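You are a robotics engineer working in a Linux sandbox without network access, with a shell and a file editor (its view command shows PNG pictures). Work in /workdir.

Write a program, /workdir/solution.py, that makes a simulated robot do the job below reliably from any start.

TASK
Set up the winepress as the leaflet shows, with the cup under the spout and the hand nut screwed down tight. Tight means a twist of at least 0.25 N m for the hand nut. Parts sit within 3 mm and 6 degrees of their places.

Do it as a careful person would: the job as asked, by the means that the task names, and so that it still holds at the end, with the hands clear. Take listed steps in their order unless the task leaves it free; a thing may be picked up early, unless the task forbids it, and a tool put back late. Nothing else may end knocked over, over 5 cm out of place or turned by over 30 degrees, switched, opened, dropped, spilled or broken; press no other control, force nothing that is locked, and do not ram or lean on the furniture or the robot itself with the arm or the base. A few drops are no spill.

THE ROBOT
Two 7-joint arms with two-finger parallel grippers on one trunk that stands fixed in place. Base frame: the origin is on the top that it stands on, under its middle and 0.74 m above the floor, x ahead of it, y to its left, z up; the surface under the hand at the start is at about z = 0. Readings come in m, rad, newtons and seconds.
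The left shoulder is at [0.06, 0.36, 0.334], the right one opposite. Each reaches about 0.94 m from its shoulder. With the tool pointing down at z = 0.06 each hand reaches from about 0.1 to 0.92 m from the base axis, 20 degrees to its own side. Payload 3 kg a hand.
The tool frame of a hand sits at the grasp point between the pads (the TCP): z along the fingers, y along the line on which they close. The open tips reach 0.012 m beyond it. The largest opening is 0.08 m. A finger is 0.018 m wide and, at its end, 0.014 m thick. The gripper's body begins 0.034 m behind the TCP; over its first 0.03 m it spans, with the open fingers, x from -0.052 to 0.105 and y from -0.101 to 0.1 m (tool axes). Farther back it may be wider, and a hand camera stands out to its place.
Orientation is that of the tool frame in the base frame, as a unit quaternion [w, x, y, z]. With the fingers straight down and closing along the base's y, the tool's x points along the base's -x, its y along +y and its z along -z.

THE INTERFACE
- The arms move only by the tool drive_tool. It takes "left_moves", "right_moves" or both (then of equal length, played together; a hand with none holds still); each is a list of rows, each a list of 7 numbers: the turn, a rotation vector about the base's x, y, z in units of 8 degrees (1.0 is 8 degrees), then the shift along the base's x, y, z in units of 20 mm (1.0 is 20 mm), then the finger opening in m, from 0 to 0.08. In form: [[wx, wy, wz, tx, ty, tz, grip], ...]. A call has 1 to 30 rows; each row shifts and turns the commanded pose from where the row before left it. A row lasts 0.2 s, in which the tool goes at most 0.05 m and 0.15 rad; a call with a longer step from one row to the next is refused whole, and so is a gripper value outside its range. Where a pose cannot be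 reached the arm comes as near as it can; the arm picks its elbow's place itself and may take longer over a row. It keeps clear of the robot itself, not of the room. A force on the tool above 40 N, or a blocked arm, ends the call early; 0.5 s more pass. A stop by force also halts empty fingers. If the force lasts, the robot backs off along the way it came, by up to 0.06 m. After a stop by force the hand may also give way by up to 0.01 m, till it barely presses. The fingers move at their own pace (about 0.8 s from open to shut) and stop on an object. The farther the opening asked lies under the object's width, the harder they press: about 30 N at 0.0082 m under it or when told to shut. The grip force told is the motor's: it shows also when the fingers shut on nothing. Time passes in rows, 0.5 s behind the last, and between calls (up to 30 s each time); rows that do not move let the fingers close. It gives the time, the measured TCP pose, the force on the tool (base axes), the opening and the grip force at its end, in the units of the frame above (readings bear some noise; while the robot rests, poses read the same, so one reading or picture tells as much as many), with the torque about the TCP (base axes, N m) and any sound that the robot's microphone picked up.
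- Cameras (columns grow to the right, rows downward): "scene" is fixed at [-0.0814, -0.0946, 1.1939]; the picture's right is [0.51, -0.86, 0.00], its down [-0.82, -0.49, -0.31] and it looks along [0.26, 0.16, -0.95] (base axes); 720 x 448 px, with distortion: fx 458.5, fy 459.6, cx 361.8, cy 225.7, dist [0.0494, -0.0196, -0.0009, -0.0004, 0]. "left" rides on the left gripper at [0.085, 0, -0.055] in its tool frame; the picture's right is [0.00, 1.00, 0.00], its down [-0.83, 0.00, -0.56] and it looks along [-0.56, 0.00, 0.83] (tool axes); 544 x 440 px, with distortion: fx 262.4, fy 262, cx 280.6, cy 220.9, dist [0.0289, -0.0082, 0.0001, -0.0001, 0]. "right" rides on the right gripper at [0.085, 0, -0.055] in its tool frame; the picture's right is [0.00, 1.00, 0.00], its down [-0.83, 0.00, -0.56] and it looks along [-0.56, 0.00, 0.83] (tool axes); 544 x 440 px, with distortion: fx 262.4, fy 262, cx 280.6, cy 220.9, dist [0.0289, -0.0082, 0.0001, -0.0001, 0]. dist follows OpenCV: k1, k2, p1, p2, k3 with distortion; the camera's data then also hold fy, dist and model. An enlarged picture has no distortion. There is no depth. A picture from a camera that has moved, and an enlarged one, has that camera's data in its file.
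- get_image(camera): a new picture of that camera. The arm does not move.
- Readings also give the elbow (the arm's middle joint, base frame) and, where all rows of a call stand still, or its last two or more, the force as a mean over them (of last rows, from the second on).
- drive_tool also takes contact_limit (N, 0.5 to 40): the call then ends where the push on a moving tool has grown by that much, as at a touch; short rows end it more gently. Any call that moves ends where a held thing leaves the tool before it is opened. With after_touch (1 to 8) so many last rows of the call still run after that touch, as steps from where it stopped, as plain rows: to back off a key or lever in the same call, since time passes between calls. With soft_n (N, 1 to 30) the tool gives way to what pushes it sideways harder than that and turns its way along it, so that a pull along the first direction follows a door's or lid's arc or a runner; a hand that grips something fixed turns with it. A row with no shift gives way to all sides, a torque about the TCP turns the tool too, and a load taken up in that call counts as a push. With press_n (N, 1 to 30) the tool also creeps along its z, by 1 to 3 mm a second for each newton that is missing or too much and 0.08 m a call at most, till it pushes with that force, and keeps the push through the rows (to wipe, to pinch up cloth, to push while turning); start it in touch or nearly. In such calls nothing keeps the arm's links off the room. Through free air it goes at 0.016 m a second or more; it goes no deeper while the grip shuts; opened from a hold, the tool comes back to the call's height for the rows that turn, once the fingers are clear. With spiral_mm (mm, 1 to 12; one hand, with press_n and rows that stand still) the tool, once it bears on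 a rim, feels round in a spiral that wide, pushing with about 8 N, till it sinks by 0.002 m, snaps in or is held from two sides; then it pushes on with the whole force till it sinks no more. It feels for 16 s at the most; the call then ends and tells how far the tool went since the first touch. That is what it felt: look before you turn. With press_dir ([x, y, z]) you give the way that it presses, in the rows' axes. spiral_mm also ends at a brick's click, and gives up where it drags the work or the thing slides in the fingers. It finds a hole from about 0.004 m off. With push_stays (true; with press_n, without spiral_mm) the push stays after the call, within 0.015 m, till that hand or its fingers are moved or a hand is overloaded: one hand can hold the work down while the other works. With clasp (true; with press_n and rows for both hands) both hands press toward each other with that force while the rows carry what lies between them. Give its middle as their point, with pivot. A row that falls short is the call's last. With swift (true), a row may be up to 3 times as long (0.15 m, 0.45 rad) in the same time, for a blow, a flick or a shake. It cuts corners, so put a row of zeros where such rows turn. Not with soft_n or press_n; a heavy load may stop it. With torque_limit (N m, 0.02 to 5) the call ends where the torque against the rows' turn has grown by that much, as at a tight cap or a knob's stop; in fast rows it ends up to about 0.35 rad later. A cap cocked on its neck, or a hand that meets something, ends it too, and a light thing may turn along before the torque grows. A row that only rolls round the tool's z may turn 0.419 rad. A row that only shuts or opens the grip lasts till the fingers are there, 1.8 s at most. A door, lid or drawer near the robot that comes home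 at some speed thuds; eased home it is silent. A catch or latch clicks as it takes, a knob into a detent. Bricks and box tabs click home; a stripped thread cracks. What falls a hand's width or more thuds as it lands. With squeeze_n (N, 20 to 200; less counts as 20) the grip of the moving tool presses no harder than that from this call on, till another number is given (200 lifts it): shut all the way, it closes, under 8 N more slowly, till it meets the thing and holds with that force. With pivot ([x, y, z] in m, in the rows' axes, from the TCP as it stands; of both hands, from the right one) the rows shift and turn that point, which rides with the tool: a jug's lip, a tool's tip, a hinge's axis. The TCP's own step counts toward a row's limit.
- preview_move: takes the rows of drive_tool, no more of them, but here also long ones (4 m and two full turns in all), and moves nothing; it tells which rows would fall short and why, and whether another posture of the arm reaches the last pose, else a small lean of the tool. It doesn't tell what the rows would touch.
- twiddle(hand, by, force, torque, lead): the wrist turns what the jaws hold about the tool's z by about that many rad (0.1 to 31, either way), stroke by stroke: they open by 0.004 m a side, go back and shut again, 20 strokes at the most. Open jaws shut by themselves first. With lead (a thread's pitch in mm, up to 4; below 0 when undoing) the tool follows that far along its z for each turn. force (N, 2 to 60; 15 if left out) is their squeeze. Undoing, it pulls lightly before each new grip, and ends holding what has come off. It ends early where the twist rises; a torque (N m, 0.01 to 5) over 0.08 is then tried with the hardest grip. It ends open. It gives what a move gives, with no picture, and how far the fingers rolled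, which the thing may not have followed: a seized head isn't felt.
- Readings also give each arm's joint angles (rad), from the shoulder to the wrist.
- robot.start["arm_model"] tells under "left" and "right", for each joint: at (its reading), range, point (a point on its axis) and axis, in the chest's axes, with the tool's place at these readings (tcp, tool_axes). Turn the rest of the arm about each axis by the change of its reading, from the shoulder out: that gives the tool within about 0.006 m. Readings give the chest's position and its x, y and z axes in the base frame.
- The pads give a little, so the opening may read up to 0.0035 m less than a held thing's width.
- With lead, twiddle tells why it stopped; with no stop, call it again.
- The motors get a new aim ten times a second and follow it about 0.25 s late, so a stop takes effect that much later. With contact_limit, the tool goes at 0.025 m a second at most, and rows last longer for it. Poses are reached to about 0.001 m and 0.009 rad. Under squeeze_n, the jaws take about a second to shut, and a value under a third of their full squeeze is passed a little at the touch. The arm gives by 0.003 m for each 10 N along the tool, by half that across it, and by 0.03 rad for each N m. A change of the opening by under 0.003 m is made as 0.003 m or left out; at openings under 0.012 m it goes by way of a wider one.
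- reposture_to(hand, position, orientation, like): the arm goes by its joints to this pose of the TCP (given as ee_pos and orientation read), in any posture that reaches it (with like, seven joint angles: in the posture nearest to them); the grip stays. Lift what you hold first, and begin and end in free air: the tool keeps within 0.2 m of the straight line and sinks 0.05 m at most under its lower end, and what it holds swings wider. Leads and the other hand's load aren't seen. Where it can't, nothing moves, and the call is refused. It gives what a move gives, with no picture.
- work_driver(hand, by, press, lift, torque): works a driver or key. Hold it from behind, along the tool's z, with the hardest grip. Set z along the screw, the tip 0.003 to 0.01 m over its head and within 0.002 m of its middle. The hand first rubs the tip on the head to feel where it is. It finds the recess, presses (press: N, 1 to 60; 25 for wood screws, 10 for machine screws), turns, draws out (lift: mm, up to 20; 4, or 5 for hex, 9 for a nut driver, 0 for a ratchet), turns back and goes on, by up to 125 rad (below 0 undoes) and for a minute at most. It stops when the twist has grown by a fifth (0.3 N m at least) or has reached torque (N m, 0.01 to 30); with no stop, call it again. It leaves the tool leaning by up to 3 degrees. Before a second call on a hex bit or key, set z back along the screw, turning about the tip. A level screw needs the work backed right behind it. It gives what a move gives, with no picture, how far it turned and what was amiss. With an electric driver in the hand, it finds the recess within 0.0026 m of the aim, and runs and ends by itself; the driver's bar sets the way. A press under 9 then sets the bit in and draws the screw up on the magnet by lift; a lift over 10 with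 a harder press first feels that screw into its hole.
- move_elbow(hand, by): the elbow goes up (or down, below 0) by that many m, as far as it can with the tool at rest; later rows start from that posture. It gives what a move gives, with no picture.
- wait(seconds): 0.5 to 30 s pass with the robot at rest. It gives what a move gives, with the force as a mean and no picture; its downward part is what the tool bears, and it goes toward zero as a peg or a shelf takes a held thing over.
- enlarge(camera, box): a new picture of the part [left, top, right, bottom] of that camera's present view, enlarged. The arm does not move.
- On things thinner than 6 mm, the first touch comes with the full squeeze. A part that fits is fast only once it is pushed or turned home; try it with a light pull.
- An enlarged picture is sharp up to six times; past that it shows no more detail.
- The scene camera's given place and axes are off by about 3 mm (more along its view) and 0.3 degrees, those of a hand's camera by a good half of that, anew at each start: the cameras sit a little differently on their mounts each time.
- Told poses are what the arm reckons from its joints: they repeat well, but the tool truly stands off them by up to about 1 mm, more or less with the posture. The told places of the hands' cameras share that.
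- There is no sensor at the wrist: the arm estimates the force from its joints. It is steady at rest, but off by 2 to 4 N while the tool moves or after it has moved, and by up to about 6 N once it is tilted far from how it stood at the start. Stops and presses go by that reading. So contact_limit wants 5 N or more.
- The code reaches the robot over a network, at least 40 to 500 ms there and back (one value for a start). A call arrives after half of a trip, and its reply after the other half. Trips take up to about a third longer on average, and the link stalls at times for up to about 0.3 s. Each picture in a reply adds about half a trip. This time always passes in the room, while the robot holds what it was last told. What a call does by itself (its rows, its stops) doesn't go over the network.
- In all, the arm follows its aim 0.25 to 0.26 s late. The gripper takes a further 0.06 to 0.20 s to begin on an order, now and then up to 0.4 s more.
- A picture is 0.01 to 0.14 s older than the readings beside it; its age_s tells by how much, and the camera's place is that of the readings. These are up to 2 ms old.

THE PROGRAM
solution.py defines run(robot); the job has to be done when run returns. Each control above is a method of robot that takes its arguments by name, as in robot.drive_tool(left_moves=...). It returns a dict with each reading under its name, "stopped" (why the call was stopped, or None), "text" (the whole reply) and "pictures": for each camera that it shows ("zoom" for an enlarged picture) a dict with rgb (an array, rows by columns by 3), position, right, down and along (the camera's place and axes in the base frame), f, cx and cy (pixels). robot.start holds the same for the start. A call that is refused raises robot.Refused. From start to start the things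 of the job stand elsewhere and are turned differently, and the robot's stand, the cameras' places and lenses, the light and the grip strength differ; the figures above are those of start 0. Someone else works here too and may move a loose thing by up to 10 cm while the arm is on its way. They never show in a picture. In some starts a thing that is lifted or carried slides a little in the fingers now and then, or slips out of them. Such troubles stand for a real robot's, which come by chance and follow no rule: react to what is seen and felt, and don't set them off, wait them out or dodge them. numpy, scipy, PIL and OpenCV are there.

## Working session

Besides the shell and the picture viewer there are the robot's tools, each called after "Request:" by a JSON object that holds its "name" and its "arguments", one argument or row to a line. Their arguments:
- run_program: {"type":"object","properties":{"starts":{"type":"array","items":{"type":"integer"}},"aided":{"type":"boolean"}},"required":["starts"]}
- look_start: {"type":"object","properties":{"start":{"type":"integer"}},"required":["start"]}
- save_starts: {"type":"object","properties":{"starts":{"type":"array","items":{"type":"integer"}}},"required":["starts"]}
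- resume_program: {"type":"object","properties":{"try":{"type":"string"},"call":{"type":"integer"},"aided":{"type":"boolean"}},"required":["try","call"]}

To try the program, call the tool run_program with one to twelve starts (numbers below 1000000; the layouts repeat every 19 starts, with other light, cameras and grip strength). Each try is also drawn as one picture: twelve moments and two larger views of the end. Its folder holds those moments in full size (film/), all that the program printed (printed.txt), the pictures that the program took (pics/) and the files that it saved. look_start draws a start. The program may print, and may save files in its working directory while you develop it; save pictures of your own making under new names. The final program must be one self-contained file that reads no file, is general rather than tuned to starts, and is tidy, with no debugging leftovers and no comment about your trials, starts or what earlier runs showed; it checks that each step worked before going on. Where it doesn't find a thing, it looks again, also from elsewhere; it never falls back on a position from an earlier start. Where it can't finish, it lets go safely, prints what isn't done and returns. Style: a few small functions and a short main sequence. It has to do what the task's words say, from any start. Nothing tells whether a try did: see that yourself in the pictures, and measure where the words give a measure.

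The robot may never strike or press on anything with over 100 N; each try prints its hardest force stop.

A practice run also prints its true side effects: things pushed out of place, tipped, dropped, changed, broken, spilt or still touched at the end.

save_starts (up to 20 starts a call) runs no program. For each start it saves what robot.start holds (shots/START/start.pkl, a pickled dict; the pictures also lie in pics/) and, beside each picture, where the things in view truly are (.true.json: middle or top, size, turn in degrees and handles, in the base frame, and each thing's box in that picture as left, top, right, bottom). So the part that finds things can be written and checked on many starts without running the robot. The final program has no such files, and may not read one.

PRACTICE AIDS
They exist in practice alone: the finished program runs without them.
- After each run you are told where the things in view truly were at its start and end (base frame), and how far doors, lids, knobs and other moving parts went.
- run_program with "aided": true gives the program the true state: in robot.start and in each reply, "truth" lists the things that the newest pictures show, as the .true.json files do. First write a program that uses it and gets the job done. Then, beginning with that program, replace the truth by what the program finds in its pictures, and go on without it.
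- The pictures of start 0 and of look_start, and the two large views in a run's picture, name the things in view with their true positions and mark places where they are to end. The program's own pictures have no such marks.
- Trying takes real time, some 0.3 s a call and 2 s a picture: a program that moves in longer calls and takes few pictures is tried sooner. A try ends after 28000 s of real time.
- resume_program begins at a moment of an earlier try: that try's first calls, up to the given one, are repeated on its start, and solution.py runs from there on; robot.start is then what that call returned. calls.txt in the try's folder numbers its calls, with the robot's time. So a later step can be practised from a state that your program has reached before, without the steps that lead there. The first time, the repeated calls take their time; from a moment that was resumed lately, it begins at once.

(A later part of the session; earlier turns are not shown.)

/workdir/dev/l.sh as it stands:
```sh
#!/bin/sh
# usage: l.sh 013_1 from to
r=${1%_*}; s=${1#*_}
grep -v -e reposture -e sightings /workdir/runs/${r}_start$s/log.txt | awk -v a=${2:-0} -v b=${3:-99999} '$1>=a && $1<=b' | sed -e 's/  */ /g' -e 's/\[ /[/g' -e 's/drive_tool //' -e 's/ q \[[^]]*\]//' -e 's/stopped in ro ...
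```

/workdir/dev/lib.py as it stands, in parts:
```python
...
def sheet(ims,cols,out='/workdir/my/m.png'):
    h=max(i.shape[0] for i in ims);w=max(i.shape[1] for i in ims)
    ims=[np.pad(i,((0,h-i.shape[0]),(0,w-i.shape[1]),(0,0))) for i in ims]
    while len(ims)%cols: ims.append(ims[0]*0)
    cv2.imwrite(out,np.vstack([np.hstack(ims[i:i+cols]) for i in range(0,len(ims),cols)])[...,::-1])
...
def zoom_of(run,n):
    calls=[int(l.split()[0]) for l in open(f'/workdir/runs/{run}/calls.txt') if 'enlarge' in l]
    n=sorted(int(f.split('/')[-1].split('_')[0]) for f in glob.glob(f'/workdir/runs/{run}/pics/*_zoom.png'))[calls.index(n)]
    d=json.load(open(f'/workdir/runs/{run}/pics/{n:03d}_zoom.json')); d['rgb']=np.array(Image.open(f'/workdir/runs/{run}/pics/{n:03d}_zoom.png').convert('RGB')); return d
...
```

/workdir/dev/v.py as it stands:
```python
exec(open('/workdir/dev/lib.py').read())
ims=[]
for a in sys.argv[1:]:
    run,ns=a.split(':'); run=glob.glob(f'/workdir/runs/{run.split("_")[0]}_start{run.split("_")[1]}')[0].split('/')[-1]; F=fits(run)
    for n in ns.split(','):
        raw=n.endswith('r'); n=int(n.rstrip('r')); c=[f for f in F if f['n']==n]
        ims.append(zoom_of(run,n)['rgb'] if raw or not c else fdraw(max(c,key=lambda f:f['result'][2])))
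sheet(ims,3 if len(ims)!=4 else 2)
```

```bash
cd /workdir; cat runs/013_start*/printed.txt; dev/l.sh 013_5 0 200 | head -70
```

```text
cup under the spout: the left hand stopped 12 mm short
cup under the spout: the cup is off its seat
cup under the spout: the cup does not show in the hand
Not done: the cup does not show in the hand
lower blocks: the block stopped 3 mm above its seat
lower blocks: the block does not show in the hand
upper blocks: the block is off its seat
upper blocks: the block cannot be grasped where it lies
upper blocks: the block cannot be grasped where it lies
upper blocks: the block cannot be grasped where it lies
upper blocks: the block cannot be grasped where it lies
upper blocks: the block cannot be grasped where it lies
upper blocks: the block cannot be grasped where it lies
upper blocks: the block cannot be grasped where it lies
upper blocks: the block cannot be grasped where it lies
upper blocks: the block cannot be grasped where it lies
upper blocks: the block cannot be grasped where it lies
upper blocks: the block cannot be grasped where it lies
upper blocks: the block cannot be grasped where it lies
upper blocks: the block cannot be grasped where it lies
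upper blocks: the block cannot be grasped where it lies
Not done: too many tries
lower blocks: the block stopped 3 mm above its seat
lower blocks: the block stopped 3 mm above its seat
upper blocks: the block is off its seat
upper blocks: the right hand stopped 36 mm short
upper blocks: the block cannot be grasped where it lies
upper blocks: the block cannot be grasped where it lies
upper blocks: the block cannot be grasped where it lies
upper blocks: the block cannot be grasped where it lies
upper blocks: the block cannot be grasped where it lies
upper blocks: the block cannot be grasped where it lies
upper blocks: the block cannot be grasped where it lies
upper blocks: the block cannot be grasped where it lies
upper blocks: the block cannot be grasped where it lies
upper blocks: the block cannot be grasped where it lies
upper blocks: the block cannot be grasped where it lies
upper blocks: the block cannot be grasped where it lies
upper blocks: the block cannot be grasped where it lies
Not done: too many tries
Not done: the press could not be seen well
19 wall [441.2 -441.2 0. 0. 0. -45. ] press [313.7 38.1 -0. -0. 0. -134.9] 0.85 leaflet [747. 82.2 0.1 -0. 0. -137.4] 1.04
32 ! calibrate the press could not be seen well
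```

```bash
cd /workdir; dev/l.sh 013_1 280 400 | grep -v "fit load" | head -70
```

```text
280 load [49.3 -0.5 26.4 -179.7 1.2 179.7] truth-est [-0.3 1.2 0.8] yaw 180.0 tilt 1
281 fit press PRESS 0.79 [395.5 49. -0.6 -0. -0.1 -90.1] moved [0.5 0.2 -0.6] 
282 . r 2x[0.21 0.48 -26.32] g0 [445.9 19.5 178.2 -179.4 -1.4 179.5] w19.2 F [-1.9 0.4 5.8] 
283 . r 1x[0 0 0] g25 [445.8 19.3 178.2 -179.3 -1.5 179.5] w25.2 F [-0.9 0.9 1. ] 
284 . r 4x[1.82 0.83 69.97] g25 [447.9 20.4 246.5 -179.3 -1.4 179.5] w25.2 F [-0.4 -1.1 -1.2] 
285 fit press PRESS 0.77 [395.6 49.1 -0.5 0. -0. -90.1] moved [0.6 0.2 -0.5] 
286 fit check_seat BLOCK 0.97 [396.2 19.5 152.7 1.1 -0.5 -0.2] moved [0.5 0.1 -0.9] truth-est [-1.1 0.7 1.3] yaw 180.0 tilt 0
286 > do_step upper blocks
286 > pick left 1.97
287 . l 1x[0 0 0] g44 [280.6 428.4 759. 176.3 3.7 151.3] w44.5 F [0.7 1.3 0.7] 
293 fit pick BLOCK 0.96 [290.3 -251. 0. -0. 0. 120.3] moved [0.3 0.5 0. ] truth-est [-0.3 1. -0. ] yaw -60.0 tilt 0
294 . l 2x[4.23 -8.76 -24.43] g44 [266. -209. 64.5 179.8 -20.2 -60.2] w44.5 F [1.2 -0.1 1.8] 
295 . l 3x[7.29 -12.85 -41.12] g44 [272.7 -221.7 23.7 179.9 -20.1 -59.7] w44.5 F [1.3 -0.2 2.6] 
296 . l 1x[0 0 0] g0 [273.1 -221.7 23.9 -179.7 -20.3 -59.3] w19.6 F [0.8 0.9 -0.3] 
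297 . l 4x[0. 0. 60.] g0 [272.8 -221.7 83.8 -179.6 -20.2 -59.3] w19.6 F [1. -0.4 0.1] 
298 load [23.7 0.6 33.7 -179.9 20.8 180. ] truth-est [0.2 1.2 -0.4] yaw -59.0 tilt 0
298 > place left upper blocks
303 load [21.5 -0.3 33.1 -179.7 20.4 180. ] truth-est [0.7 1.5 -0.2] yaw 90.0 tilt 1
304 . l 4x[0.81 2.6 -79.78] g0 [364.8 17.4 212.4 -179.5 -20.4 89.6] w19.6 F [0.2 -0.4 2.5] 
305 load [21.6 -0.6 33.3 -179.7 20.6 -179.9] truth-est [0.8 0.7 0.2] yaw 90.0 tilt 0
306 fit press PRESS 0.76 [394.2 49. 0.5 -0. -0. -89.9] moved [-0.7 0.2 0.5] 
307 . l 1x[0.28 -0.2 0.69] g0 [365.3 17.5 212.8 -179.5 -20.4 90.2] w19.6 F [-0.3 0.2 1.5] 
308 load [21.5 -0.5 33. -179.6 20.5 -179.8] truth-est [0.6 0.8 -0.4] yaw 90.0 tilt 0
309 fit press PRESS 0.77 [394.3 49.1 0.7 -0. -0. -90. ] moved [-0.6 0.2 0.6] 
310 . l 1x[-0.14 -0.16 -17.26] g0 [365.5 17.2 195.8 -179.9 -20.5 90.3] w19.6 F [-1. 0.9 2.3] 
311 . l 1x[0 0 0] g26 [365.3 17. 195.8 179.9 -20.5 90.3] w25.5 F [-1.2 1.2 2.1] 
312 . l 4x[0.07 -24.54 65.56] g26 [365.4 -7.7 261.6 179.9 -20.5 90.3] w25.5 F [0.5 0.9 0.2] 
313 fit press PRESS 0.69 [394.2 48.9 0.3 -0. -0. -90. ] moved [-0.7 -0. 0.2] 
314 fit check_seat BLOCK 0.92 [364.7 48.8 172.1 -0. 0.3 -89.8] moved [0.5 -0.2 -2.2] truth-est [0.3 1.3 -0.1] yaw 90.0 tilt 0
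314 > pick right 1.96
315 . r 1x[0 0 0] g44 [279.5 -428.2 759. -176.2 3.8 -151. ] w44.2 F [-1.8 0.5 -1. ] 
319 fit pick BLOCK 0.94 [312.2 -408.4 -0.3 -0. -0. 18.3] moved [-0.2 -0.6 -0.2] truth-est [-0.1 0.4 0.3] yaw -162.0 tilt 0
320 . r 2x[-16.95 -6.06 -18.02] g44 [369.5 -389.2 55.1 -180. -44.9 -162. ] w44.2 F [-3. -1.1 1.3] 
321 . r 3x[-30.26 -10.23 -31.55] g44 [338.7 -399.6 24. -179.9 -45. -162.1] w44.2 F [-2.1 -0.6 0.9] 
322 . r 1x[0 0 0] g0 [338.9 -399.6 24.1 -180. -44.9 -162. ] w19.6 F [-2. -0.8 1. ] 
323 . r 4x[0. 0. 60.] g0 [338.5 -399.6 83.9 179.9 -45.3 -161.9] w19.6 F [-1.1 -1.3 0.2] 
324 load [2.6 -0.6 37.2 -180. 45. 180. ] truth-est [0.2 0.9 0.4] yaw -162.0 tilt 0
324 > place right upper blocks
328 load [3.4 -1. 37.6 179.9 44.9 179.7] truth-est [-0.8 0.7 0.6] yaw -90.0 tilt 0
329 . r 5x[-0.58 0.5 -80.19] g0 [423.9 77.1 214.1 179.9 -44.9 -90.2] w19.4 F [-0.5 -0.2 -1.1] 
330 load [3. -1.1 37.9 179.8 44.9 179.7] truth-est [-0.9 0.8 0.7] yaw -90.0 tilt 0
331 fit press PRESS 0.79 [396.1 49.1 0.1 -0. -0. -90.1] moved [1.1 0.2 0.1] 
332 . r 1x[1.33 1.01 -0.23] g0 [424.7 78.4 212.9 179.9 -44.8 -90.3] w19.4 F [-0.3 0.3 -1.1] 
333 load [3.1 -1.2 37.8 179.7 45. 179.5] truth-est [-0.6 0.5 0.7] yaw -90.0 tilt 0
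334 fit press PRESS 0.80 [396.1 49.2 0.2 -0. -0. -90.1] moved [1.2 0.3 0.1] 
335 . r 1x[0.62 -0.17 0.74] g0 [425.6 78.4 214.2 -180. -44.8 -90.3] w19.4 F [-0.3 -0.5 -1. ] 
336 load [2.9 -1. 37.9 179.8 44.9 179.8] truth-est [-0.5 1.4 0.6] yaw -90.0 tilt 0
337 fit press PRESS 0.78 [395.9 49.2 0.3 -0. -0. -90.1] moved [1. 0.3 0.2] 
338 . r 1x[-0.38 -0.42 -17.67] g0 [425.1 77.8 196.2 -179.8 -45.3 -90.9] w19.4 F [-0.5 -0.7 -1.6] 
339 . r 1x[0 0 0] g25 [425.3 77.7 196.5 -179.8 -45.2 -90.8] w25.3 F [-0.5 -0.7 -0.8] 
340 . r 4x[0.4 49.63 49.37] g25 [425.9 127.5 245.9 -179.9 -45.1 -90.8] w25.3 F [0. -0.5 -1.2] 
341 fit press PRESS 0.81 [396. 49.3 0.3 -0. -0. -90.1] moved [1. 0.4 0.2] 
342 fit check_seat BLOCK 0.92 [425.9 48.7 171.7 0.2 -0. 89.6] moved [-0.2 -0.6 -2.6] truth-est [-0.9 1.3 0.3] yaw -90.0 tilt 0
342 ! place the block is off its seat
342 > recover
343 . r 5x[0. 0. 80.] g25 [425.8 127.4 325.9 -180. -45.2 -90.7] w25.3 F [-0.6 0. -0.3] 
343 > recover
343 > recover
343 > recover
343 > recover
343 > recover
343 > recover
343 > recover
343 > recover
343 > recover
343 > recover
343 > recover
343 > recover
343 > recover
343 > recover
```

```bash
cd /workdir; ls runs/00[1-9]* runs/01[12]* -d; cat shots/0/pics/000_scene.true.json | head -c 3000; echo; for r in 007 008 009 011 012; do echo == $r; tail -15 runs/${r}_start*/printed.txt | cut -c1-250; done
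```

```text
runs/002_start14
runs/003_start0
runs/004_start0
runs/005_start0
runs/006_start0
runs/007_start0
runs/008_start0
runs/009_start0
runs/011_start0
runs/012_start0
{"time_s": 0.0, "things": [{"name": "half board", "centre": [0.229, 0.327, 0.015], "size": [0.133, 0.064, 0.03], "yaw": 161.0, "tilt": 0, "foot_top_z": [0.0, 0.03], "box": [263, 168, 305, 205]}, {"name": "notched block", "centre": [0.237, -0.387, 0.013], "size": [0.1, 0.02, 0.026], "yaw": 15.0, "tilt": 0, "foot_top_z": [0.0, 0.026], "box": [516, 302, 535, 343]}, {"name": "notched block", "centre": [0.174, -0.176, 0.013], "size": [0.1, 0.02, 0.026], "yaw": -133.0, "tilt": 0, "foot_top_z": [0.0, 0.026], "box": [429, 281, 450, 322]}, {"name": "half board", "centre": [0.395, 0.409, 0.015], "size": [0.133, 0.064, 0.03], "yaw": -84.0, "tilt": 0, "foot_top_z": [0.0, 0.03], "box": [271, 120, 315, 150]}, {"name": "notched block", "centre": [0.186, -0.008, 0.013], "size": [0.1, 0.02, 0.026], "yaw": -121.0, "tilt": 0, "foot_top_z": [0.0, 0.026], "box": [373, 245, 398, 283]}, {"name": "notched block", "centre": [0.313, -0.257, 0.013], "size": [0.1, 0.02, 0.026], "yaw": -47.0, "tilt": 0, "foot_top_z": [0.0, 0.026], "box": [471, 263, 513, 280]}, {"name": "pressure plate", "centre": [0.501, 0.234, 0.011], "size": [0.086, 0.086, 0.021], "yaw": -69.0, "tilt": 0, "foot_top_z": [0.0, 0.021], "box": [353, 118, 383, 146]}, {"name": "thick washer", "centre": [0.505, 0.411, 0.012], "size": [0.036, 0.036, 0.007], "yaw": -87.0, "tilt": 0, "foot_top_z": [0.008, 0.015], "box": [311, 96, 323, 108]}, {"name": "enamel cup", "centre": [0.642, 0.068, 0.02], "size": [0.058, 0.058, 0.04], "yaw": 127.0, "tilt": 0, "foot_top_z": [0.0, 0.04], "box": [431, 106, 453, 130]}, {"name": "hand nut", "centre": [0.183, 0.176, 0.012], "size": [0.057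, 0.051, 0.024], "yaw": -128.0, "tilt": 0, "foot_top_z": [0.0, 0.024], "box": [315, 220, 335, 241]}, {"name": "peg rest", "centre": [0.505, 0.411, 0.007], "size": [0.06, 0.06, 0.013], "yaw": -87.0, "tilt": 0, "foot_top_z": [0.0, 0.013], "box": [303, 92, 331, 116]}, {"name": "leaflet", "centre": [0.694, 0.404, 0.133], "size": [0.42, 0.193, 0.265], "yaw": -86.0, "tilt": 0, "foot_top_z": [0.0, 0.265], "box": [277, -1, 435, 111]}]}
== 007
left_finger_force: 22.9
left_joint angles: [-0.75, -1.021, 1.33, 2.382, 1.019, 1.333, -0.775]
left_elbow: [-0.075, 0.125, 0.5158]
right_ee_pos: [0.3503, -0.4506, 0.3995]
right_orientation: [0.003, -0.002, 1.0, 0.001]
right_contact_force: [0.9, 0.1, 0.1]
right_ft_torque: [0.19, -0.01, -0.07]
right_grip_width: 0.0247
right_finger_force: 0.1
right_joint angles: [-0.702, -0.874, 0.302, 2.609, 0.239, 1.386, -0.552]
right_elbow: [-0.071, -0.217, 0.597]
left joints allow a turn about the tool's z of: [3.316, -0.698]
chest position: [-0.0001, 0.0001, 0.3342]
chest axes: [[1.0, 0.0, 0.0], [0.0, 1.0, 0.0], [0.0, 0.0, 1.0]]
stopped in row 1 (left hand): the force on the tool changed by as much as was asked; the commanded pose now lies on the row's line, as far along as the tool got
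== 008
    ['t: 316.0', 'right_ee_pos: [0.3948, 0.05, 0.2536]', 'right_orientation: [0.002, 0.531, 0.848, 0.0]', 'right_contact_force: [1.2, -4.4, 0.5]', 'right_ft_torque: [0.15, 0.18, 0.12]', 'right_grip_width: 0.0495', 'right_finger_force: 29.5', 'right_j
   TRUTH hand nut [0.395, 0.05, 0.249] 116.0 0 [0.237, 0.261]
    ['t: 355.0', 'right_ee_pos: [0.3948, 0.0501, 0.2506]', 'right_orientation: [0.004, 0.848, -0.53, -0.001]', 'right_contact_force: [0.4, -0.4, 0.6]', 'right_mean force: [0.52, -0.37, 0.8]', 'right_ft_torque: [0.2, 0.01, 0.02]', 'right_grip_width: 0
   TRUTH hand nut [0.395, 0.05, 0.247] 116.0 0 [0.235, 0.259]
    ['t: 386.0', 'right_ee_pos: [0.3949, 0.0501, 0.2495]', 'right_orientation: [0.008, 0.848, -0.53, -0.003]', 'right_contact_force: [1.4, -0.5, 0.3]', 'right_mean force: [1.43, -0.39, -0.02]', 'right_ft_torque: [0.22, 0.13, 0.13]', 'right_grip_width
   TRUTH hand nut [0.395, 0.05, 0.245] 116.0 0 [0.233, 0.257]
    ['t: 454.7', 'right_ee_pos: [0.3948, 0.0501, 0.2423]', 'right_orientation: [-0.002, 0.377, 0.926, -0.003]', 'right_contact_force: [2.0, -1.2, -0.4]', 'right_mean force: [1.93, -1.41, -0.3]', 'right_ft_torque: [0.32, 0.22, 0.05]', 'right_grip_widt
   TRUTH half board [0.361, 0.05, 0.155] 90.0 0 [0.14, 0.17]
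   TRUTH notched block [0.424, 0.049, 0.184] -90.0 3 [0.168, 0.199]
   TRUTH half board [0.43, 0.05, 0.155] -90.0 0 [0.14, 0.17]
   TRUTH notched block [0.365, 0.049, 0.184] -90.0 3 [0.168, 0.199]
   TRUTH notched block [0.394, 0.019, 0.167] 0.0 0 [0.154, 0.18]
   TRUTH pressure plate [0.394, 0.05, 0.207] -70.0 3 [0.194, 0.221]
   TRUTH thick washer [0.394, 0.051, 0.221] -88.0 3 [0.217, 0.226]
   TRUTH hand nut [0.395, 0.05, 0.239] 136.0 0 [0.227, 0.251]
== 009
grip 0.0 0.0495 29.6 None 510.1
    ['t: 511.5', 'right_ee_pos: [0.395, 0.0501, 0.2392]', 'right_orientation: [-0.003, -0.26, 0.966, 0.003]', 'right_contact_force: [1.3, 0.2, 0.0]', 'right_mean force: [0.72, -0.05, 0.46]', 'right_ft_torque: [0.34, 0.2, 0.02]', 'right_grip_width: 0.
    ['t: 512.7', 'right_ee_pos: [0.395, 0.0501, 0.2392]', 'right_orientation: [-0.003, -0.25, 0.968, 0.002]', 'right_contact_force: [1.3, -0.8, -0.1]', 'right_ft_torque: [0.51, 0.24, 0.41]', 'right_grip_width: 0.0494', 'right_finger_force: 29.5', "ri
    ['t: 514.0', 'right_ee_pos: [0.395, 0.0501, 0.2391]', 'right_orientation: [-0.003, -0.236, 0.972, 0.002]', 'right_contact_force: [0.4, -1.3, 1.5]', 'right_ft_torque: [-0.1, -0.04, 0.55]', 'right_grip_width: 0.0494', 'right_finger_force: 29.5', "r
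    ['t: 515.3', 'right_ee_pos: [0.395, 0.0501, 0.2391]', 'right_orientation: [-0.002, -0.22, 0.976, 0.001]', 'right_contact_force: [1.3, -1.5, -0.3]', 'right_ft_torque: [0.86, 0.27, 0.76]', 'right_grip_width: 0.0494', 'right_finger_force: 30.1', "ri
    ['t: 516.6', 'right_ee_pos: [0.3949, 0.0501, 0.2391]', 'right_orientation: [-0.002, -0.204, 0.979, 0.001]', 'right_contact_force: [1.4, -1.1, 1.0]', 'right_ft_torque: [-0.37, 0.12, 0.57]', 'right_grip_width: 0.0494', 'right_finger_force: 29.6', "
    ['t: 517.9', 'right_ee_pos: [0.3949, 0.0501, 0.2391]', 'right_orientation: [-0.002, -0.187, 0.982, 0.001]', 'right_contact_force: [1.7, 0.8, 0.2]', 'right_ft_torque: [-0.45, 0.1, 0.73]', 'right_grip_width: 0.0494', 'right_finger_force: 29.8', "ri
    ['t: 519.2', 'right_ee_pos: [0.3949, 0.0501, 0.2391]', 'right_orientation: [-0.003, -0.171, 0.985, 0.001]', 'right_contact_force: [0.7, -0.1, 0.0]', 'right_ft_torque: [0.54, 0.21, 1.04]', 'right_grip_width: 0.0494', 'right_finger_force: 29.8', "r
   TRUTH {'name': 'half board', 'centre': [0.361, 0.05, 0.155], 'size': [0.133, 0.064, 0.03], 'yaw': 90.0, 'tilt': 0, 'foot_top_z': [0.14, 0.17]}
   TRUTH {'name': 'notched block', 'centre': [0.424, 0.049, 0.184], 'size': [0.1, 0.02, 0.026], 'yaw': -91.0, 'tilt': 3, 'foot_top_z': [0.169, 0.199]}
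   TRUTH {'name': 'half board', 'centre': [0.43, 0.05, 0.155], 'size': [0.133, 0.064, 0.03], 'yaw': -90.0, 'tilt': 0, 'foot_top_z': [0.14, 0.17]}
   TRUTH {'name': 'notched block', 'centre': [0.364, 0.05, 0.184], 'size': [0.1, 0.02, 0.026], 'yaw': -91.0, 'tilt': 3, 'foot_top_z': [0.168, 0.199]}
   TRUTH {'name': 'notched block', 'centre': [0.394, 0.019, 0.167], 'size': [0.1, 0.02, 0.026], 'yaw': -1.0, 'tilt': 0, 'foot_top_z': [0.154, 0.18]}
   TRUTH {'name': 'pressure plate', 'centre': [0.394, 0.05, 0.207], 'size': [0.086, 0.086, 0.021], 'yaw': -71.0, 'tilt': 2, 'foot_top_z': [0.194, 0.22]}
   TRUTH {'name': 'thick washer', 'centre': [0.394, 0.051, 0.221], 'size': [0.036, 0.036, 0.007], 'yaw': -89.0, 'tilt': 2, 'foot_top_z': [0.217, 0.225]}
== 011
reposture_to was refused: it found no way there; nothing moved
left 2 [0.31 0.   0.42] [1.92269487]
left 2 [ 0.31 -0.    0.42] [1.9075912]
no free route for the left arm
right 0 [ 0.2  -0.35  0.45] [-inf]
right 0 [ 0.2  -0.35  0.44] [-inf]
right 1 [ 0.36 -0.29  0.55] [1.87169533]
right 1 [ 0.36 -0.29  0.55] [1.91031888]
reposture_to was refused: it found no way there; nothing moved
right 2 [0.31 0.   0.42] [1.92274019]
right 2 [ 0.31 -0.    0.42] [1.90762231]
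no free route for the right arm
back right hand would fall short: row 17, 18, 19, 20 (row 17: the arm would meet the robot's body; short by 0.015 m and 0.0 rad; no clear posture reaches the last pose from here; it does with the tool turned by [0.0, -0.524, 0.0] rad about the base a
down-back right hand would fall short: row 9, 10, 11, 12, 13, 14 (row 9: the arm would meet the robot's body; short by 0.007 m and 0.0 rad; no clear posture reaches the last pose from here)
to left base right hand would fall short: row 1, 2, 3, 4, 5, 6, 7, 8, 9, 10, 11, 12, 13, 14 (row 1: the arm would meet the other arm; short by 0.038 m and 0.0 rad; no clear posture reaches the last pose from here)
== 012
w1 13.5 [ 1.72 -0.12 -0.69] [-0.03 -0.05 -0.06] 0.076 [193.5 331.5 544.6]
w2 16.0 [ 1.72 -0.12 -0.69] [-0.03 -0.05 -0.06] 0.088 [193.5 331.5 544.6]
left 1 [0.29 0.28 0.62] [1.91831582]
left1 23.0 [ 2.06  0.41 -1.86] [ 0.32 -0.02  0.1 ] 0.077 [366.  346.8 603.6]
left 2 [0.22 0.04 0.5 ] [1.92005825]
left2 30.2 [ 0.48 -0.98 -1.45] [0.18 0.26 0.24] 0.097 [305.8  53.3 555.7]
right 0 [ 0.14 -0.25  0.51] [1.98257444]
right0 42.2 [0.46 1.06 0.22] [-0.08 -0.11  0.17] 0.085 [ 191.6 -331.   544.9]
w1 44.1 [-0.12  0.83 -0.16] [-0.07 -0.04  0.08] 0.079 [ 191.7 -331.   545. ]
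w2 46.6 [-0.12  0.83 -0.16] [-0.07 -0.04  0.08] 0.095 [ 191.7 -331.   545. ]
right 1 [ 0.29 -0.28  0.62] [1.9183464]
right1 53.8 [-0.14  0.84  0.45] [ 0.05 -0.07  0.03] 0.064 [ 363.7 -346.6  603.4]
right 2 [ 0.22 -0.04  0.5 ] [1.92010801]
right2 61.1 [-0.83  0.36 -0.26] [0.02 0.05 0.  ] 0.071 [303.4 -52.6 555.4]
to left base right hand would fall short: row 5, 6, 7, 8, 9, 10, 11, 12, 13, 14, 15, 16, 17, 18, 19, 20, 21, 22 (row 5: the arm would meet the other arm; short by 0.006 m and 0.0 rad; no clear posture reaches the last pose from here)
```

```bash
cd /workdir; export OMP_NUM_THREADS=1 OPENBLAS_NUM_THREADS=1; python dev/v.py 013_1:342,342r,314,314r; cat runs/013_start5/log.txt | cut -c1-220 | tail -22
```

```text
   7   10.8   . r reposture_to  [ 494.  -168.   375.  -179.8  -11.2  -60.6] w80.1 F [1.1 0.9 2.5] q [ 0.41 -0.26  0.07  2.25 -0.2   1.15 -1.52] 
   8   13.3   . r reposture_to  [ 543.5  -62.7  406.9 -179.8  -34.    19.9] w80.1 F [ 2.9  2.  -2.2] q [ 0.53 -0.23  0.03  2.34 -0.24  0.46 -2.75] 
  11   17.1   . r reposture_to  [ 477.2 -134.   607.4 -179.5  -20.4    8.8] w80.1 F [3.6 1.7 1.7] q [ 0.53 -0.41  0.01  1.9  -0.12  1.33 -2.75] 
  12   19.1   . r reposture_to  [ 258.7 -244.6  759.  -177.8   -5.2    7.4] w80.1 F [2.3 1.4 0.1] q [ 0.52 -0.6   0.    1.45  0.    2.19 -2.75] 
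  13   21.1   . r reposture_to  [ 279.6 -337.2  600.2  172.8  -13.1  -56. ] w80.1 F [ 1.3 -0.1  0.8] q [ 0.04 -0.91  0.14  2.13 -0.16  1.93 -2.08] 
  14   23.1   . r reposture_to  [ 219.  -466.6  406.5  179.9  -34.1 -120. ] w80.1 F [ 2.   0.1 -0.1] q [-0.4  -1.21  0.27  2.8  -0.34  1.67 -1.38] 
  17   30.0   . r reposture_to  [ 277.9 -137.8  374.2  180.    -4.8  119.8] w80.1 F [ 0.9 -0.9  0.1] q [ 0.58 -0.82  0.14  2.67  0.2   1.28  1.67] 
  19   31.2  wall [ 441.2 -441.2    0.     0.     0.   -45. ] press [ 313.7   38.1   -0.    -0.     0.  -134.9] 0.85 leaflet [ 747.    82.2    0.1   -0.     0.  -137.4] 1.04
  20   38.8   . r reposture_to  [ 281.6  -17.9  350.6 -179.9   -7.9 -119.8] w80.1 F [0.9 0.9 1.2] q [ 0.98 -0.36  0.02  2.38  0.    1.26 -0.06] 
  22   40.0   fit sightings_of_press PRESS 0.75 [ 313.8   36.9   -0.1   -0.    -0.  -134.7] moved [ 0.2  0.2 -0. ] 
  22   40.0   fit sightings_of_press PRESS 0.81 [ 314.1   36.1   -3.2    0.4   -0.4 -134.9] moved [ 0.3  0.4 -2.8] 
  23   42.6   . r reposture_to  [250.9  90.8 346.  180.  -45.1 -39.9] w80.1 F [ 0.4  3.6 -1.1] q [ 1.16  0.05  0.28  2.03 -0.66  1.56 -0.84] 
  25   43.8   fit sightings_of_press PRESS 0.75 [ 316.5   36.5   -0.1    0.     0.  -134.8] moved [-0.2 -0.2 -0.1] 
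  25   43.8   fit sightings_of_press PRESS 0.81 [ 316.6   36.1   -2.4    0.2   -0.  -134.7] moved [-0.1 -0.1 -2.2] 
  26   46.5   . r reposture_to  [ 293.7   13.4  306.9  180.   -24.3 -127.9] w80.1 F [-2.5 -1.6 -1. ] q [ 0.91 -0.04  0.09  2.13  0.04  1.47  0.07] 
  27   48.8   . r reposture_to  [ 376.9  -14.3  345.4 -179.7  -45.   139.6] w80.1 F [-0.9 -0.7 -0.9] q [ 0.84 -0.12 -0.27  2.23  0.73  1.37  0.99] 
  29   50.0   fit sightings_of_press PRESS 0.69 [ 313.7   39.5   -0.1   -0.     0.  -134.8] moved [ 0.  -0.2 -0.1] 
  29   50.0   fit sightings_of_press PRESS 0.77 [ 313.3   39.4   -2.4   -0.1   -0.1 -134.8] moved [-0.1  0.  -2.1] 
  30   52.3   . r reposture_to  [ 249.    37.9  350.7 -179.9   -8.1 -179.9] w80.1 F [ 2.6 -0.1 -0.2] q [ 1.17 -0.3  -0.08  2.33  0.11  1.18  1.04] 
  32   53.5   fit sightings_of_press PRESS 0.77 [ 313.8   38.4   -0.1   -0.    -0.  -134.9] moved [ 0.1  0.3 -0. ] 
  32   53.5   fit sightings_of_press PRESS 0.83 [ 313.4   37.9   -2.9   -0.1   -0.4 -134.9] moved [ 0.4 -0.1 -2.5] 
  32   53.5   ! calibrate the press could not be seen well
```

View /workdir/my/m.png

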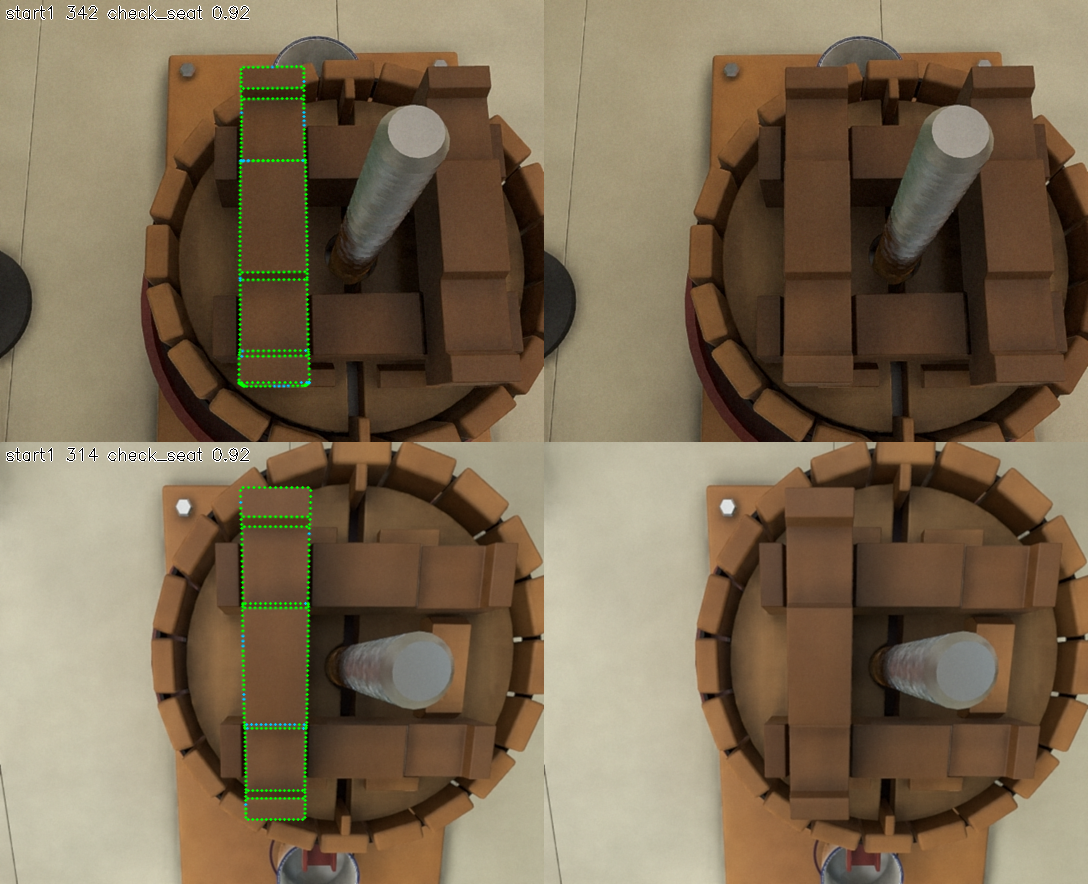

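```bash
cd /workdir; export OMP_NUM_THREADS=1 OPENBLAS_NUM_THREADS=1; head -8 runs/013_start5/log.txt | cut -c1-260; for s in 0 1 2; do grep "CUP" runs/013_start$s/log.txt | sed -e 's/  */ /g' | cut -c1-190 | head -24; done
```

```text
   3    3.6   . l reposture_to  [279.8 428.5 758.7 176.4   3.8 151.3] w80.1 F [-1.1  1.9  1.6] q [-0.28 -0.6  -0.01  1.45 -0.    2.2  -0.79] 
   4    6.5   . r reposture_to  [ 389.4 -255.6  407.1  180.   -34.2 -140.1] w80.1 F [ 1.6 -1.8 -0.8] q [ 0.3  -0.29  0.1   2.16 -0.15  1.84 -0.3 ] 
   7   10.8   . r reposture_to  [ 494.  -168.   375.  -179.8  -11.2  -60.6] w80.1 F [1.1 0.9 2.5] q [ 0.41 -0.26  0.07  2.25 -0.2   1.15 -1.52] 
   8   13.3   . r reposture_to  [ 543.5  -62.7  406.9 -179.8  -34.    19.9] w80.1 F [ 2.9  2.  -2.2] q [ 0.53 -0.23  0.03  2.34 -0.24  0.46 -2.75] 
  11   17.1   . r reposture_to  [ 477.2 -134.   607.4 -179.5  -20.4    8.8] w80.1 F [3.6 1.7 1.7] q [ 0.53 -0.41  0.01  1.9  -0.12  1.33 -2.75] 
  12   19.1   . r reposture_to  [ 258.7 -244.6  759.  -177.8   -5.2    7.4] w80.1 F [2.3 1.4 0.1] q [ 0.52 -0.6   0.    1.45  0.    2.19 -2.75] 
  13   21.1   . r reposture_to  [ 279.6 -337.2  600.2  172.8  -13.1  -56. ] w80.1 F [ 1.3 -0.1  0.8] q [ 0.04 -0.91  0.14  2.13 -0.16  1.93 -2.08] 
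  14   23.1   . r reposture_to  [ 219.  -466.6  406.5  179.9  -34.1 -120. ] w80.1 F [ 2.   0.1 -0.1] q [-0.4  -1.21  0.27  2.8  -0.34  1.67 -1.38] 
 47 72.2 fit scan CUP 0.77 [643.8 68.4 0. 0. -0. 11.6] moved [0.6 1. 0. ] truth-est [-1.8 -0.4 -0. ] yaw 127.0 tilt 0
 60 105.7 fit pick CUP 0.99 [643.6 67.6 0.6 -0. 0. -82.3] moved [-0.2 0.6 0.6] truth-est [-1.6 0.5 -0.6] yaw 127.0 tilt 0
 65 116.2 fit look_at_load CUP 0.90 [ -23. 23.4 -1.1 -90.1 -0. -128.2] moved [-2.8 1.6 -1.1] 
 65 116.2 fit look_at_load CUP 0.90 [ -25. 22.2 -0.8 -90.1 -0. -124.2] moved [ 0.6 0. -0.8] 
 69 122.8 fit look_at_load CUP 0.92 [ -24.2 23.9 -1.2 -90.1 -0.1 -126.5] moved [-0.9 0.9 -0.1] 
 69 122.8 fit look_at_load CUP 0.96 [ -23.8 24.2 -1.2 -90.1 -0. -127.5] moved [-0.6 -0.5 -0.1] 
 79 148.2 fit look_at_load CUP 0.77 [ -22.8 25.3 -1.6 -90. -0.1 -133.6] moved [-0.2 -0.4 -0.4] 
 79 148.2 fit look_at_load CUP 0.85 [ -27.5 19.8 -1.5 -90.2 -0. -121.1] moved [-0.7 0.5 -0.3] 
 90 174.1 fit pick CUP 0.68 [ 641.6 -149.9 -0.1 0. 0. -132.9] moved [-1.4 -1.5 -0.1] truth-est [-0.6 2. 0.1] yaw 71.0 tilt 0
 95 184.6 fit look_at_load CUP 0.62 [ 8.9 29.4 0.1 -90. -0. 154.2] moved [-2. 1.7 0.1] 
 95 184.6 fit look_at_load CUP 0.59 [ 8.1 30. -1.2 -90. 0. 154.6] moved [ 1.8 -0.8 -1.2] 
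 99 191.8 fit look_at_load CUP 0.76 [ 8.4 29.4 1. -89.9 -0. 154.3] moved [-0.5 -0. 1. ] 
 99 191.8 fit look_at_load CUP 0.72 [ 7.8 29.1 1.3 -90.2 -0. 155.7] moved [ 2.3 -3.5 1.2] 
 102 198.1 fit look_at_load CUP 0.72 [ 7.8 29.8 1.1 -89.9 -0. 155.7] moved [-0.1 0.3 0. ] 
 102 198.1 fit look_at_load CUP 0.72 [ 7.8 29.8 1.1 -89.9 -0. 155.7] moved [ 1.4 -2.7 0. ] 
 105 200.7 fit look_at_load CUP 0.74 [ 7.4 29.4 1.4 -89.9 -0. 155.4] moved [-0.5 -0.4 0.3] 
 105 200.7 fit look_at_load CUP 0.72 [ 7.3 29.4 1.4 -89.9 -0. 155.4] moved [ 3.9 -3.4 0.3] 
 113 211.4 fit check_seat CUP 0.72 [395.4 -94.2 9.9 0. 0. 89.6] moved [-0.9 2. -1.4] truth-est [-1.4 -3.8 2.1] yaw -67.0 tilt 0
 118 226.1 fit pick CUP 0.77 [395.7 -98.4 9.9 -0. -0. -66.6] moved [ 0.3 0.3 -0. ] truth-est [-1.7 0.4 2.1] yaw -67.0 tilt 0
 126 240.6 fit look_at_load CUP 0.14 [ -21. 23.8 -0.1 -90. 0. -137.4] moved [-3. -0.4 -0.1] 
 126 240.6 fit look_at_load CUP 0.24 [ -37. 18.5 -0.3 -90. 0. -106. ] moved [ 0.2 -1. -0.3] 
 132 254.6 fit look_at_load CUP 0.10 [ -20.7 23.7 0.3 -90. -0. -135. ] moved [-2.1 0.1 0.4] 
 132 254.6 fit look_at_load CUP 0.19 [ -35.4 19.4 0.1 -90. 0. -106.9] moved [ 1.7 -0.4 0.1] 
 74 112.2 fit scan CUP 0.82 [ 523.7 -304.6 -0. -0. -0. -9.2] moved [ 1.2 -0.4 -0. ] truth-est [0.3 0.6 0. ] yaw 173.0 tilt 0
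 80 127.9 fit pick CUP 0.74 [ 523.9 -306.4 -0.1 -0. -0. 66.4] moved [ 0.1 -0.3 -0. ] truth-est [0.1 2.4 0.1] yaw 173.0 tilt 0
 85 137.7 fit look_at_load CUP 0.90 [ -18.5 23.8 0.2 -90.1 0. -135.6] moved [-0. 0. 0.1] 
 85 137.7 fit look_at_load CUP 0.87 [ -20.7 24. 0.1 -90. 0. -133. ] moved [-1.6 -0.6 0.1] 
 91 148.6 fit look_at_load CUP 0.92 [ -20.2 23.5 0. -90. -0. -138.1] moved [-2.4 -0.9 -0.1] 
 91 148.6 fit look_at_load CUP 0.92 [ -17.7 23.8 0.5 -90.5 -0. -141.3] moved [-0.7 0.2 0.2] 
 94 154.2 fit look_at_load CUP 0.87 [ -22.6 22.1 0. -90.1 -0. -134.2] moved [-1.4 -0.5 -0. ] 
 94 154.2 fit look_at_load CUP 0.97 [ -21.4 23.5 -0.2 -89.8 -0. -140.6] moved [-0.3 -0.6 -0.1] 
 97 156.0 fit look_at_load CUP 0.93 [ -21.7 23.7 -0.2 -89.7 0.1 -139.9] moved [-0.1 0.3 0. ] 
 97 156.0 fit look_at_load CUP 0.94 [ -21.9 24.4 -0.5 -89.7 -0. -140.6] moved [ 1. -0.6 -0.3] 
 100 157.7 fit look_at_load CUP 0.96 [ -21.9 23.5 -0.2 -89.7 0.1 -139.7] moved [-0.1 -0.1 -0. ] 
 100 157.7 fit look_at_load CUP 0.96 [ -21.9 23.5 -0.2 -89.7 0.1 -139.7] moved [-0.1 -0.1 -0. ] 
 107 164.8 fit check_seat CUP 0.91 [ 394.4 -97.7 9.7 -0.5 -1.1 -110.7] moved [ 0.4 0.1 -2.2] truth-est [1.3 0.4 2.3] yaw -3.0 tilt 0
 48 62.0 fit scan CUP 0.75 [628.3 -41.6 -0. 0. 0. -5.3] moved [ 0.3 0. -0. ] truth-est [-1.3 3.6 0. ] yaw -131.0 tilt 0
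 61 88.3 fit pick CUP 0.78 [ 625.7 -39.3 0.1 -0. 0. -115.2] moved [ 0.3 -0.7 0.2] truth-est [ 1.3 1.3 -0.1] yaw -131.0 tilt 0
 66 97.6 fit look_at_load CUP 0.94 [ -20.2 22.9 0.2 -89.9 -0. -132.6] moved [-1.1 -0.1 0.3] 
 66 97.6 fit look_at_load CUP 0.95 [ -13.9 26.7 0.2 -89.9 0. -142.4] moved [-0.2 -0.1 0.2] 
 70 102.2 fit look_at_load CUP 0.98 [ -20.2 22.7 0.1 -89.9 -0. -132.2] moved [ 0.1 -0.1 -0.2] 
 70 102.2 fit look_at_load CUP 0.99 [ -26.4 19.1 -0. -89.9 -0. -118.7] moved [-0.3 1.6 -0.2] 
 73 107.4 fit look_at_load CUP 0.89 [ -19.4 23.4 -0.1 -89.8 -0. -134.2] moved [ 0.3 0.2 -0.2] 
 73 107.4 fit look_at_load CUP 0.91 [ -17.7 24.7 -0.4 -89.8 -0. -139.2] moved [ 0.7 0.4 -0.4] 
 76 108.5 fit look_at_load CUP 0.91 [ -19. 22.9 -0.6 -89.5 -0. -134.1] moved [ 0.4 -0.4 -0.3] 
 76 108.5 fit look_at_load CUP 0.94 [ -26.5 15.7 -0.2 -89.9 0. -113.8] moved [-0.1 1.2 -0.1] 
 79 109.7 fit look_at_load CUP 0.95 [ -19.9 22.7 -0.6 -89.6 -0. -132.3] moved [-0.4 0.2 -0.1] 
 79 109.7 fit look_at_load CUP 0.95 [ -19.9 22.7 -0.6 -89.6 -0. -132.3] moved [-0.4 0.2 -0.1] 
 87 117.7 fit check_seat CUP 0.89 [ 396. -95.6 9.5 -0.1 2.4 -130.9] moved [ 0.9 1. -1.9] truth-est [0.5 0.3 2.5] yaw -146.0 tilt 0
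```

```bash
cd /workdir; export OMP_NUM_THREADS=1 OPENBLAS_NUM_THREADS=1; python dev/v.py 013_0:60r,69r,113r 013_1:80r,97r,107r 013_2:61r,70r,87r
```

```text
(no output)
```

View /workdir/my/m.png

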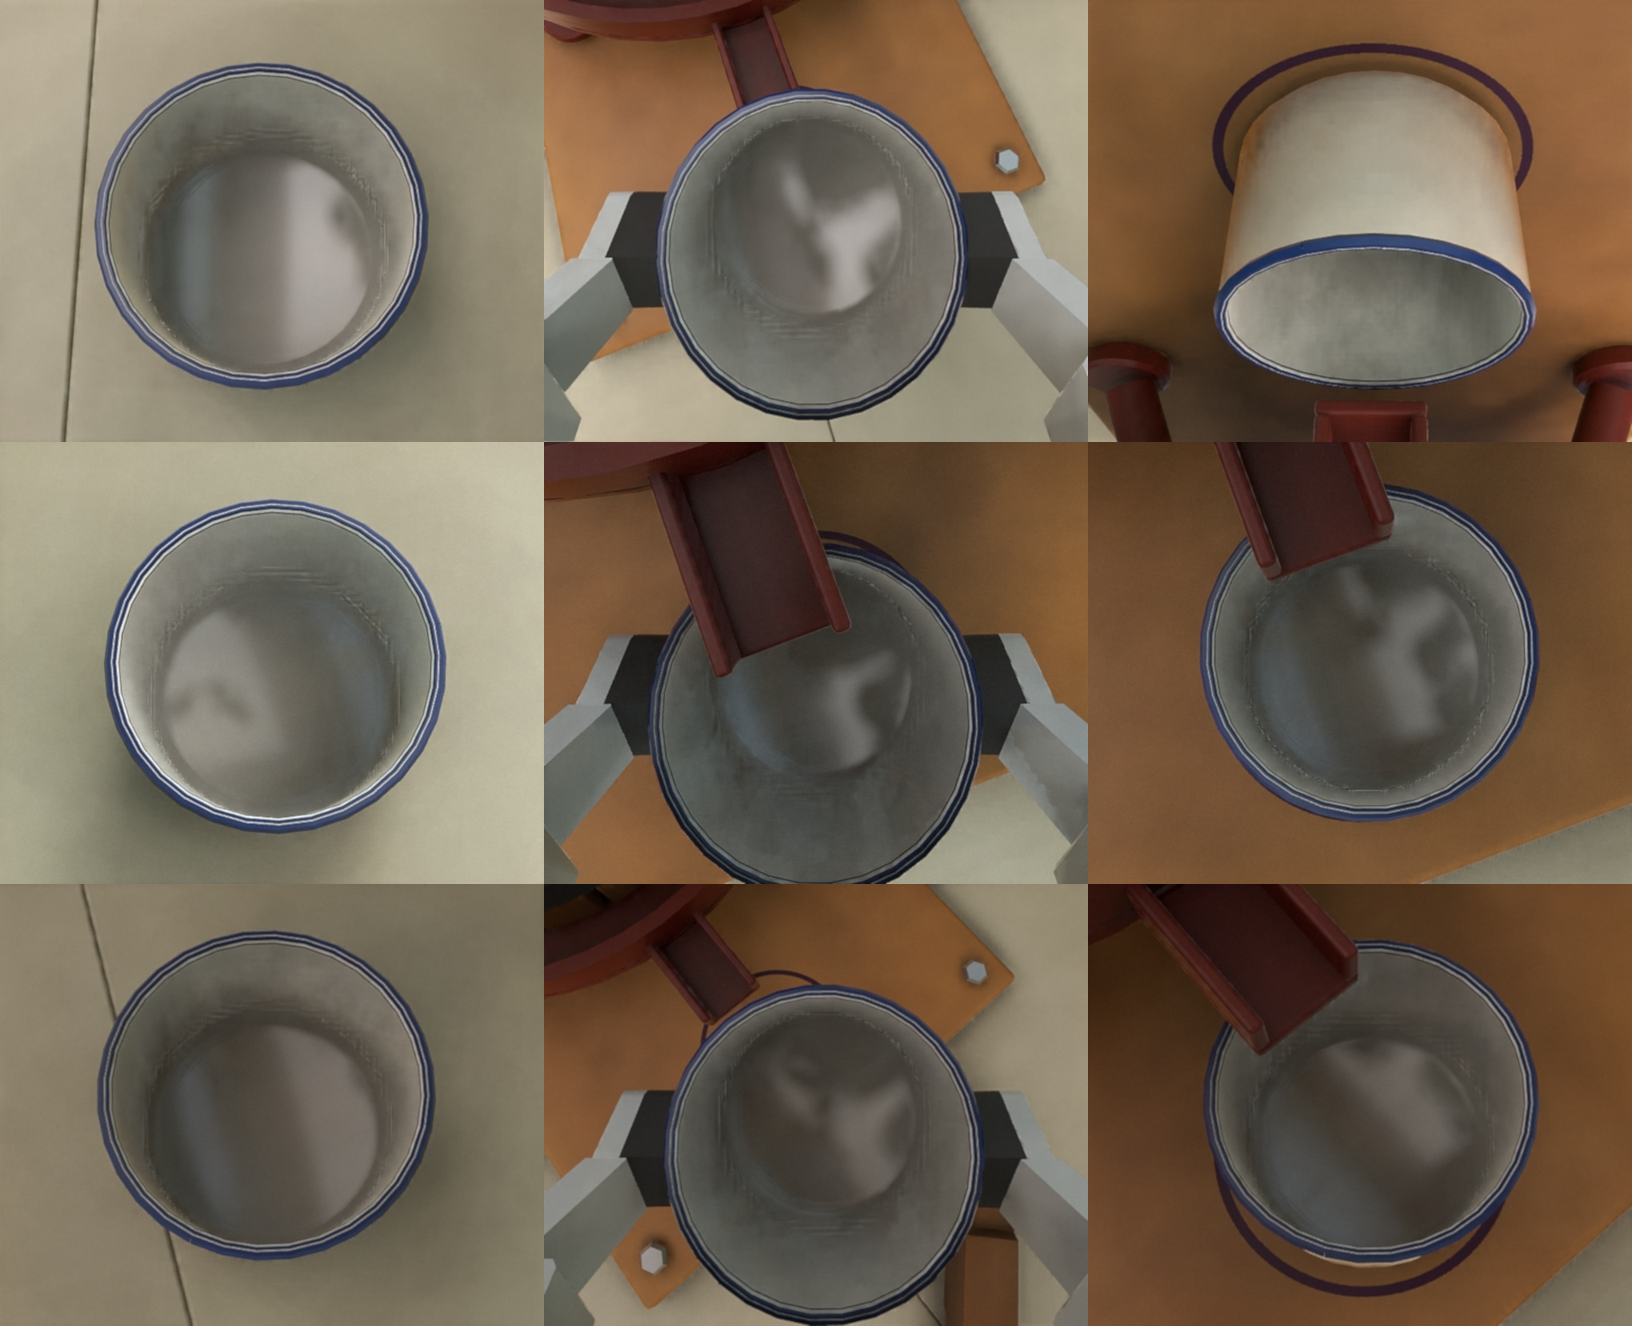

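```bash
cd /workdir; export OMP_NUM_THREADS=1 OPENBLAS_NUM_THREADS=1; cat > dev/t20.py <<'E'
exec(open('dev/lib.py').read())
ims=[]
for run,n,boxes in (('013_start0',60,[(85,180,165,260),(220,50,300,130),(220,325,300,405),(365,180,445,260)]),('013_start0',113,[(110,270,190,350),(250,215,330,295),(250,335,330,415),(130,90,210,170)])):
    rgb=zoom_of(run,n)['rgb']
    for a,b,c,d in boxes: ims.append(cv2.resize(rgb[b:d,a:c],None,fx=4.5,fy=4.5,interpolation=cv2.INTER_CUBIC))
sheet(ims,4)
E
python dev/t20.py
```

```text
(no output)
```

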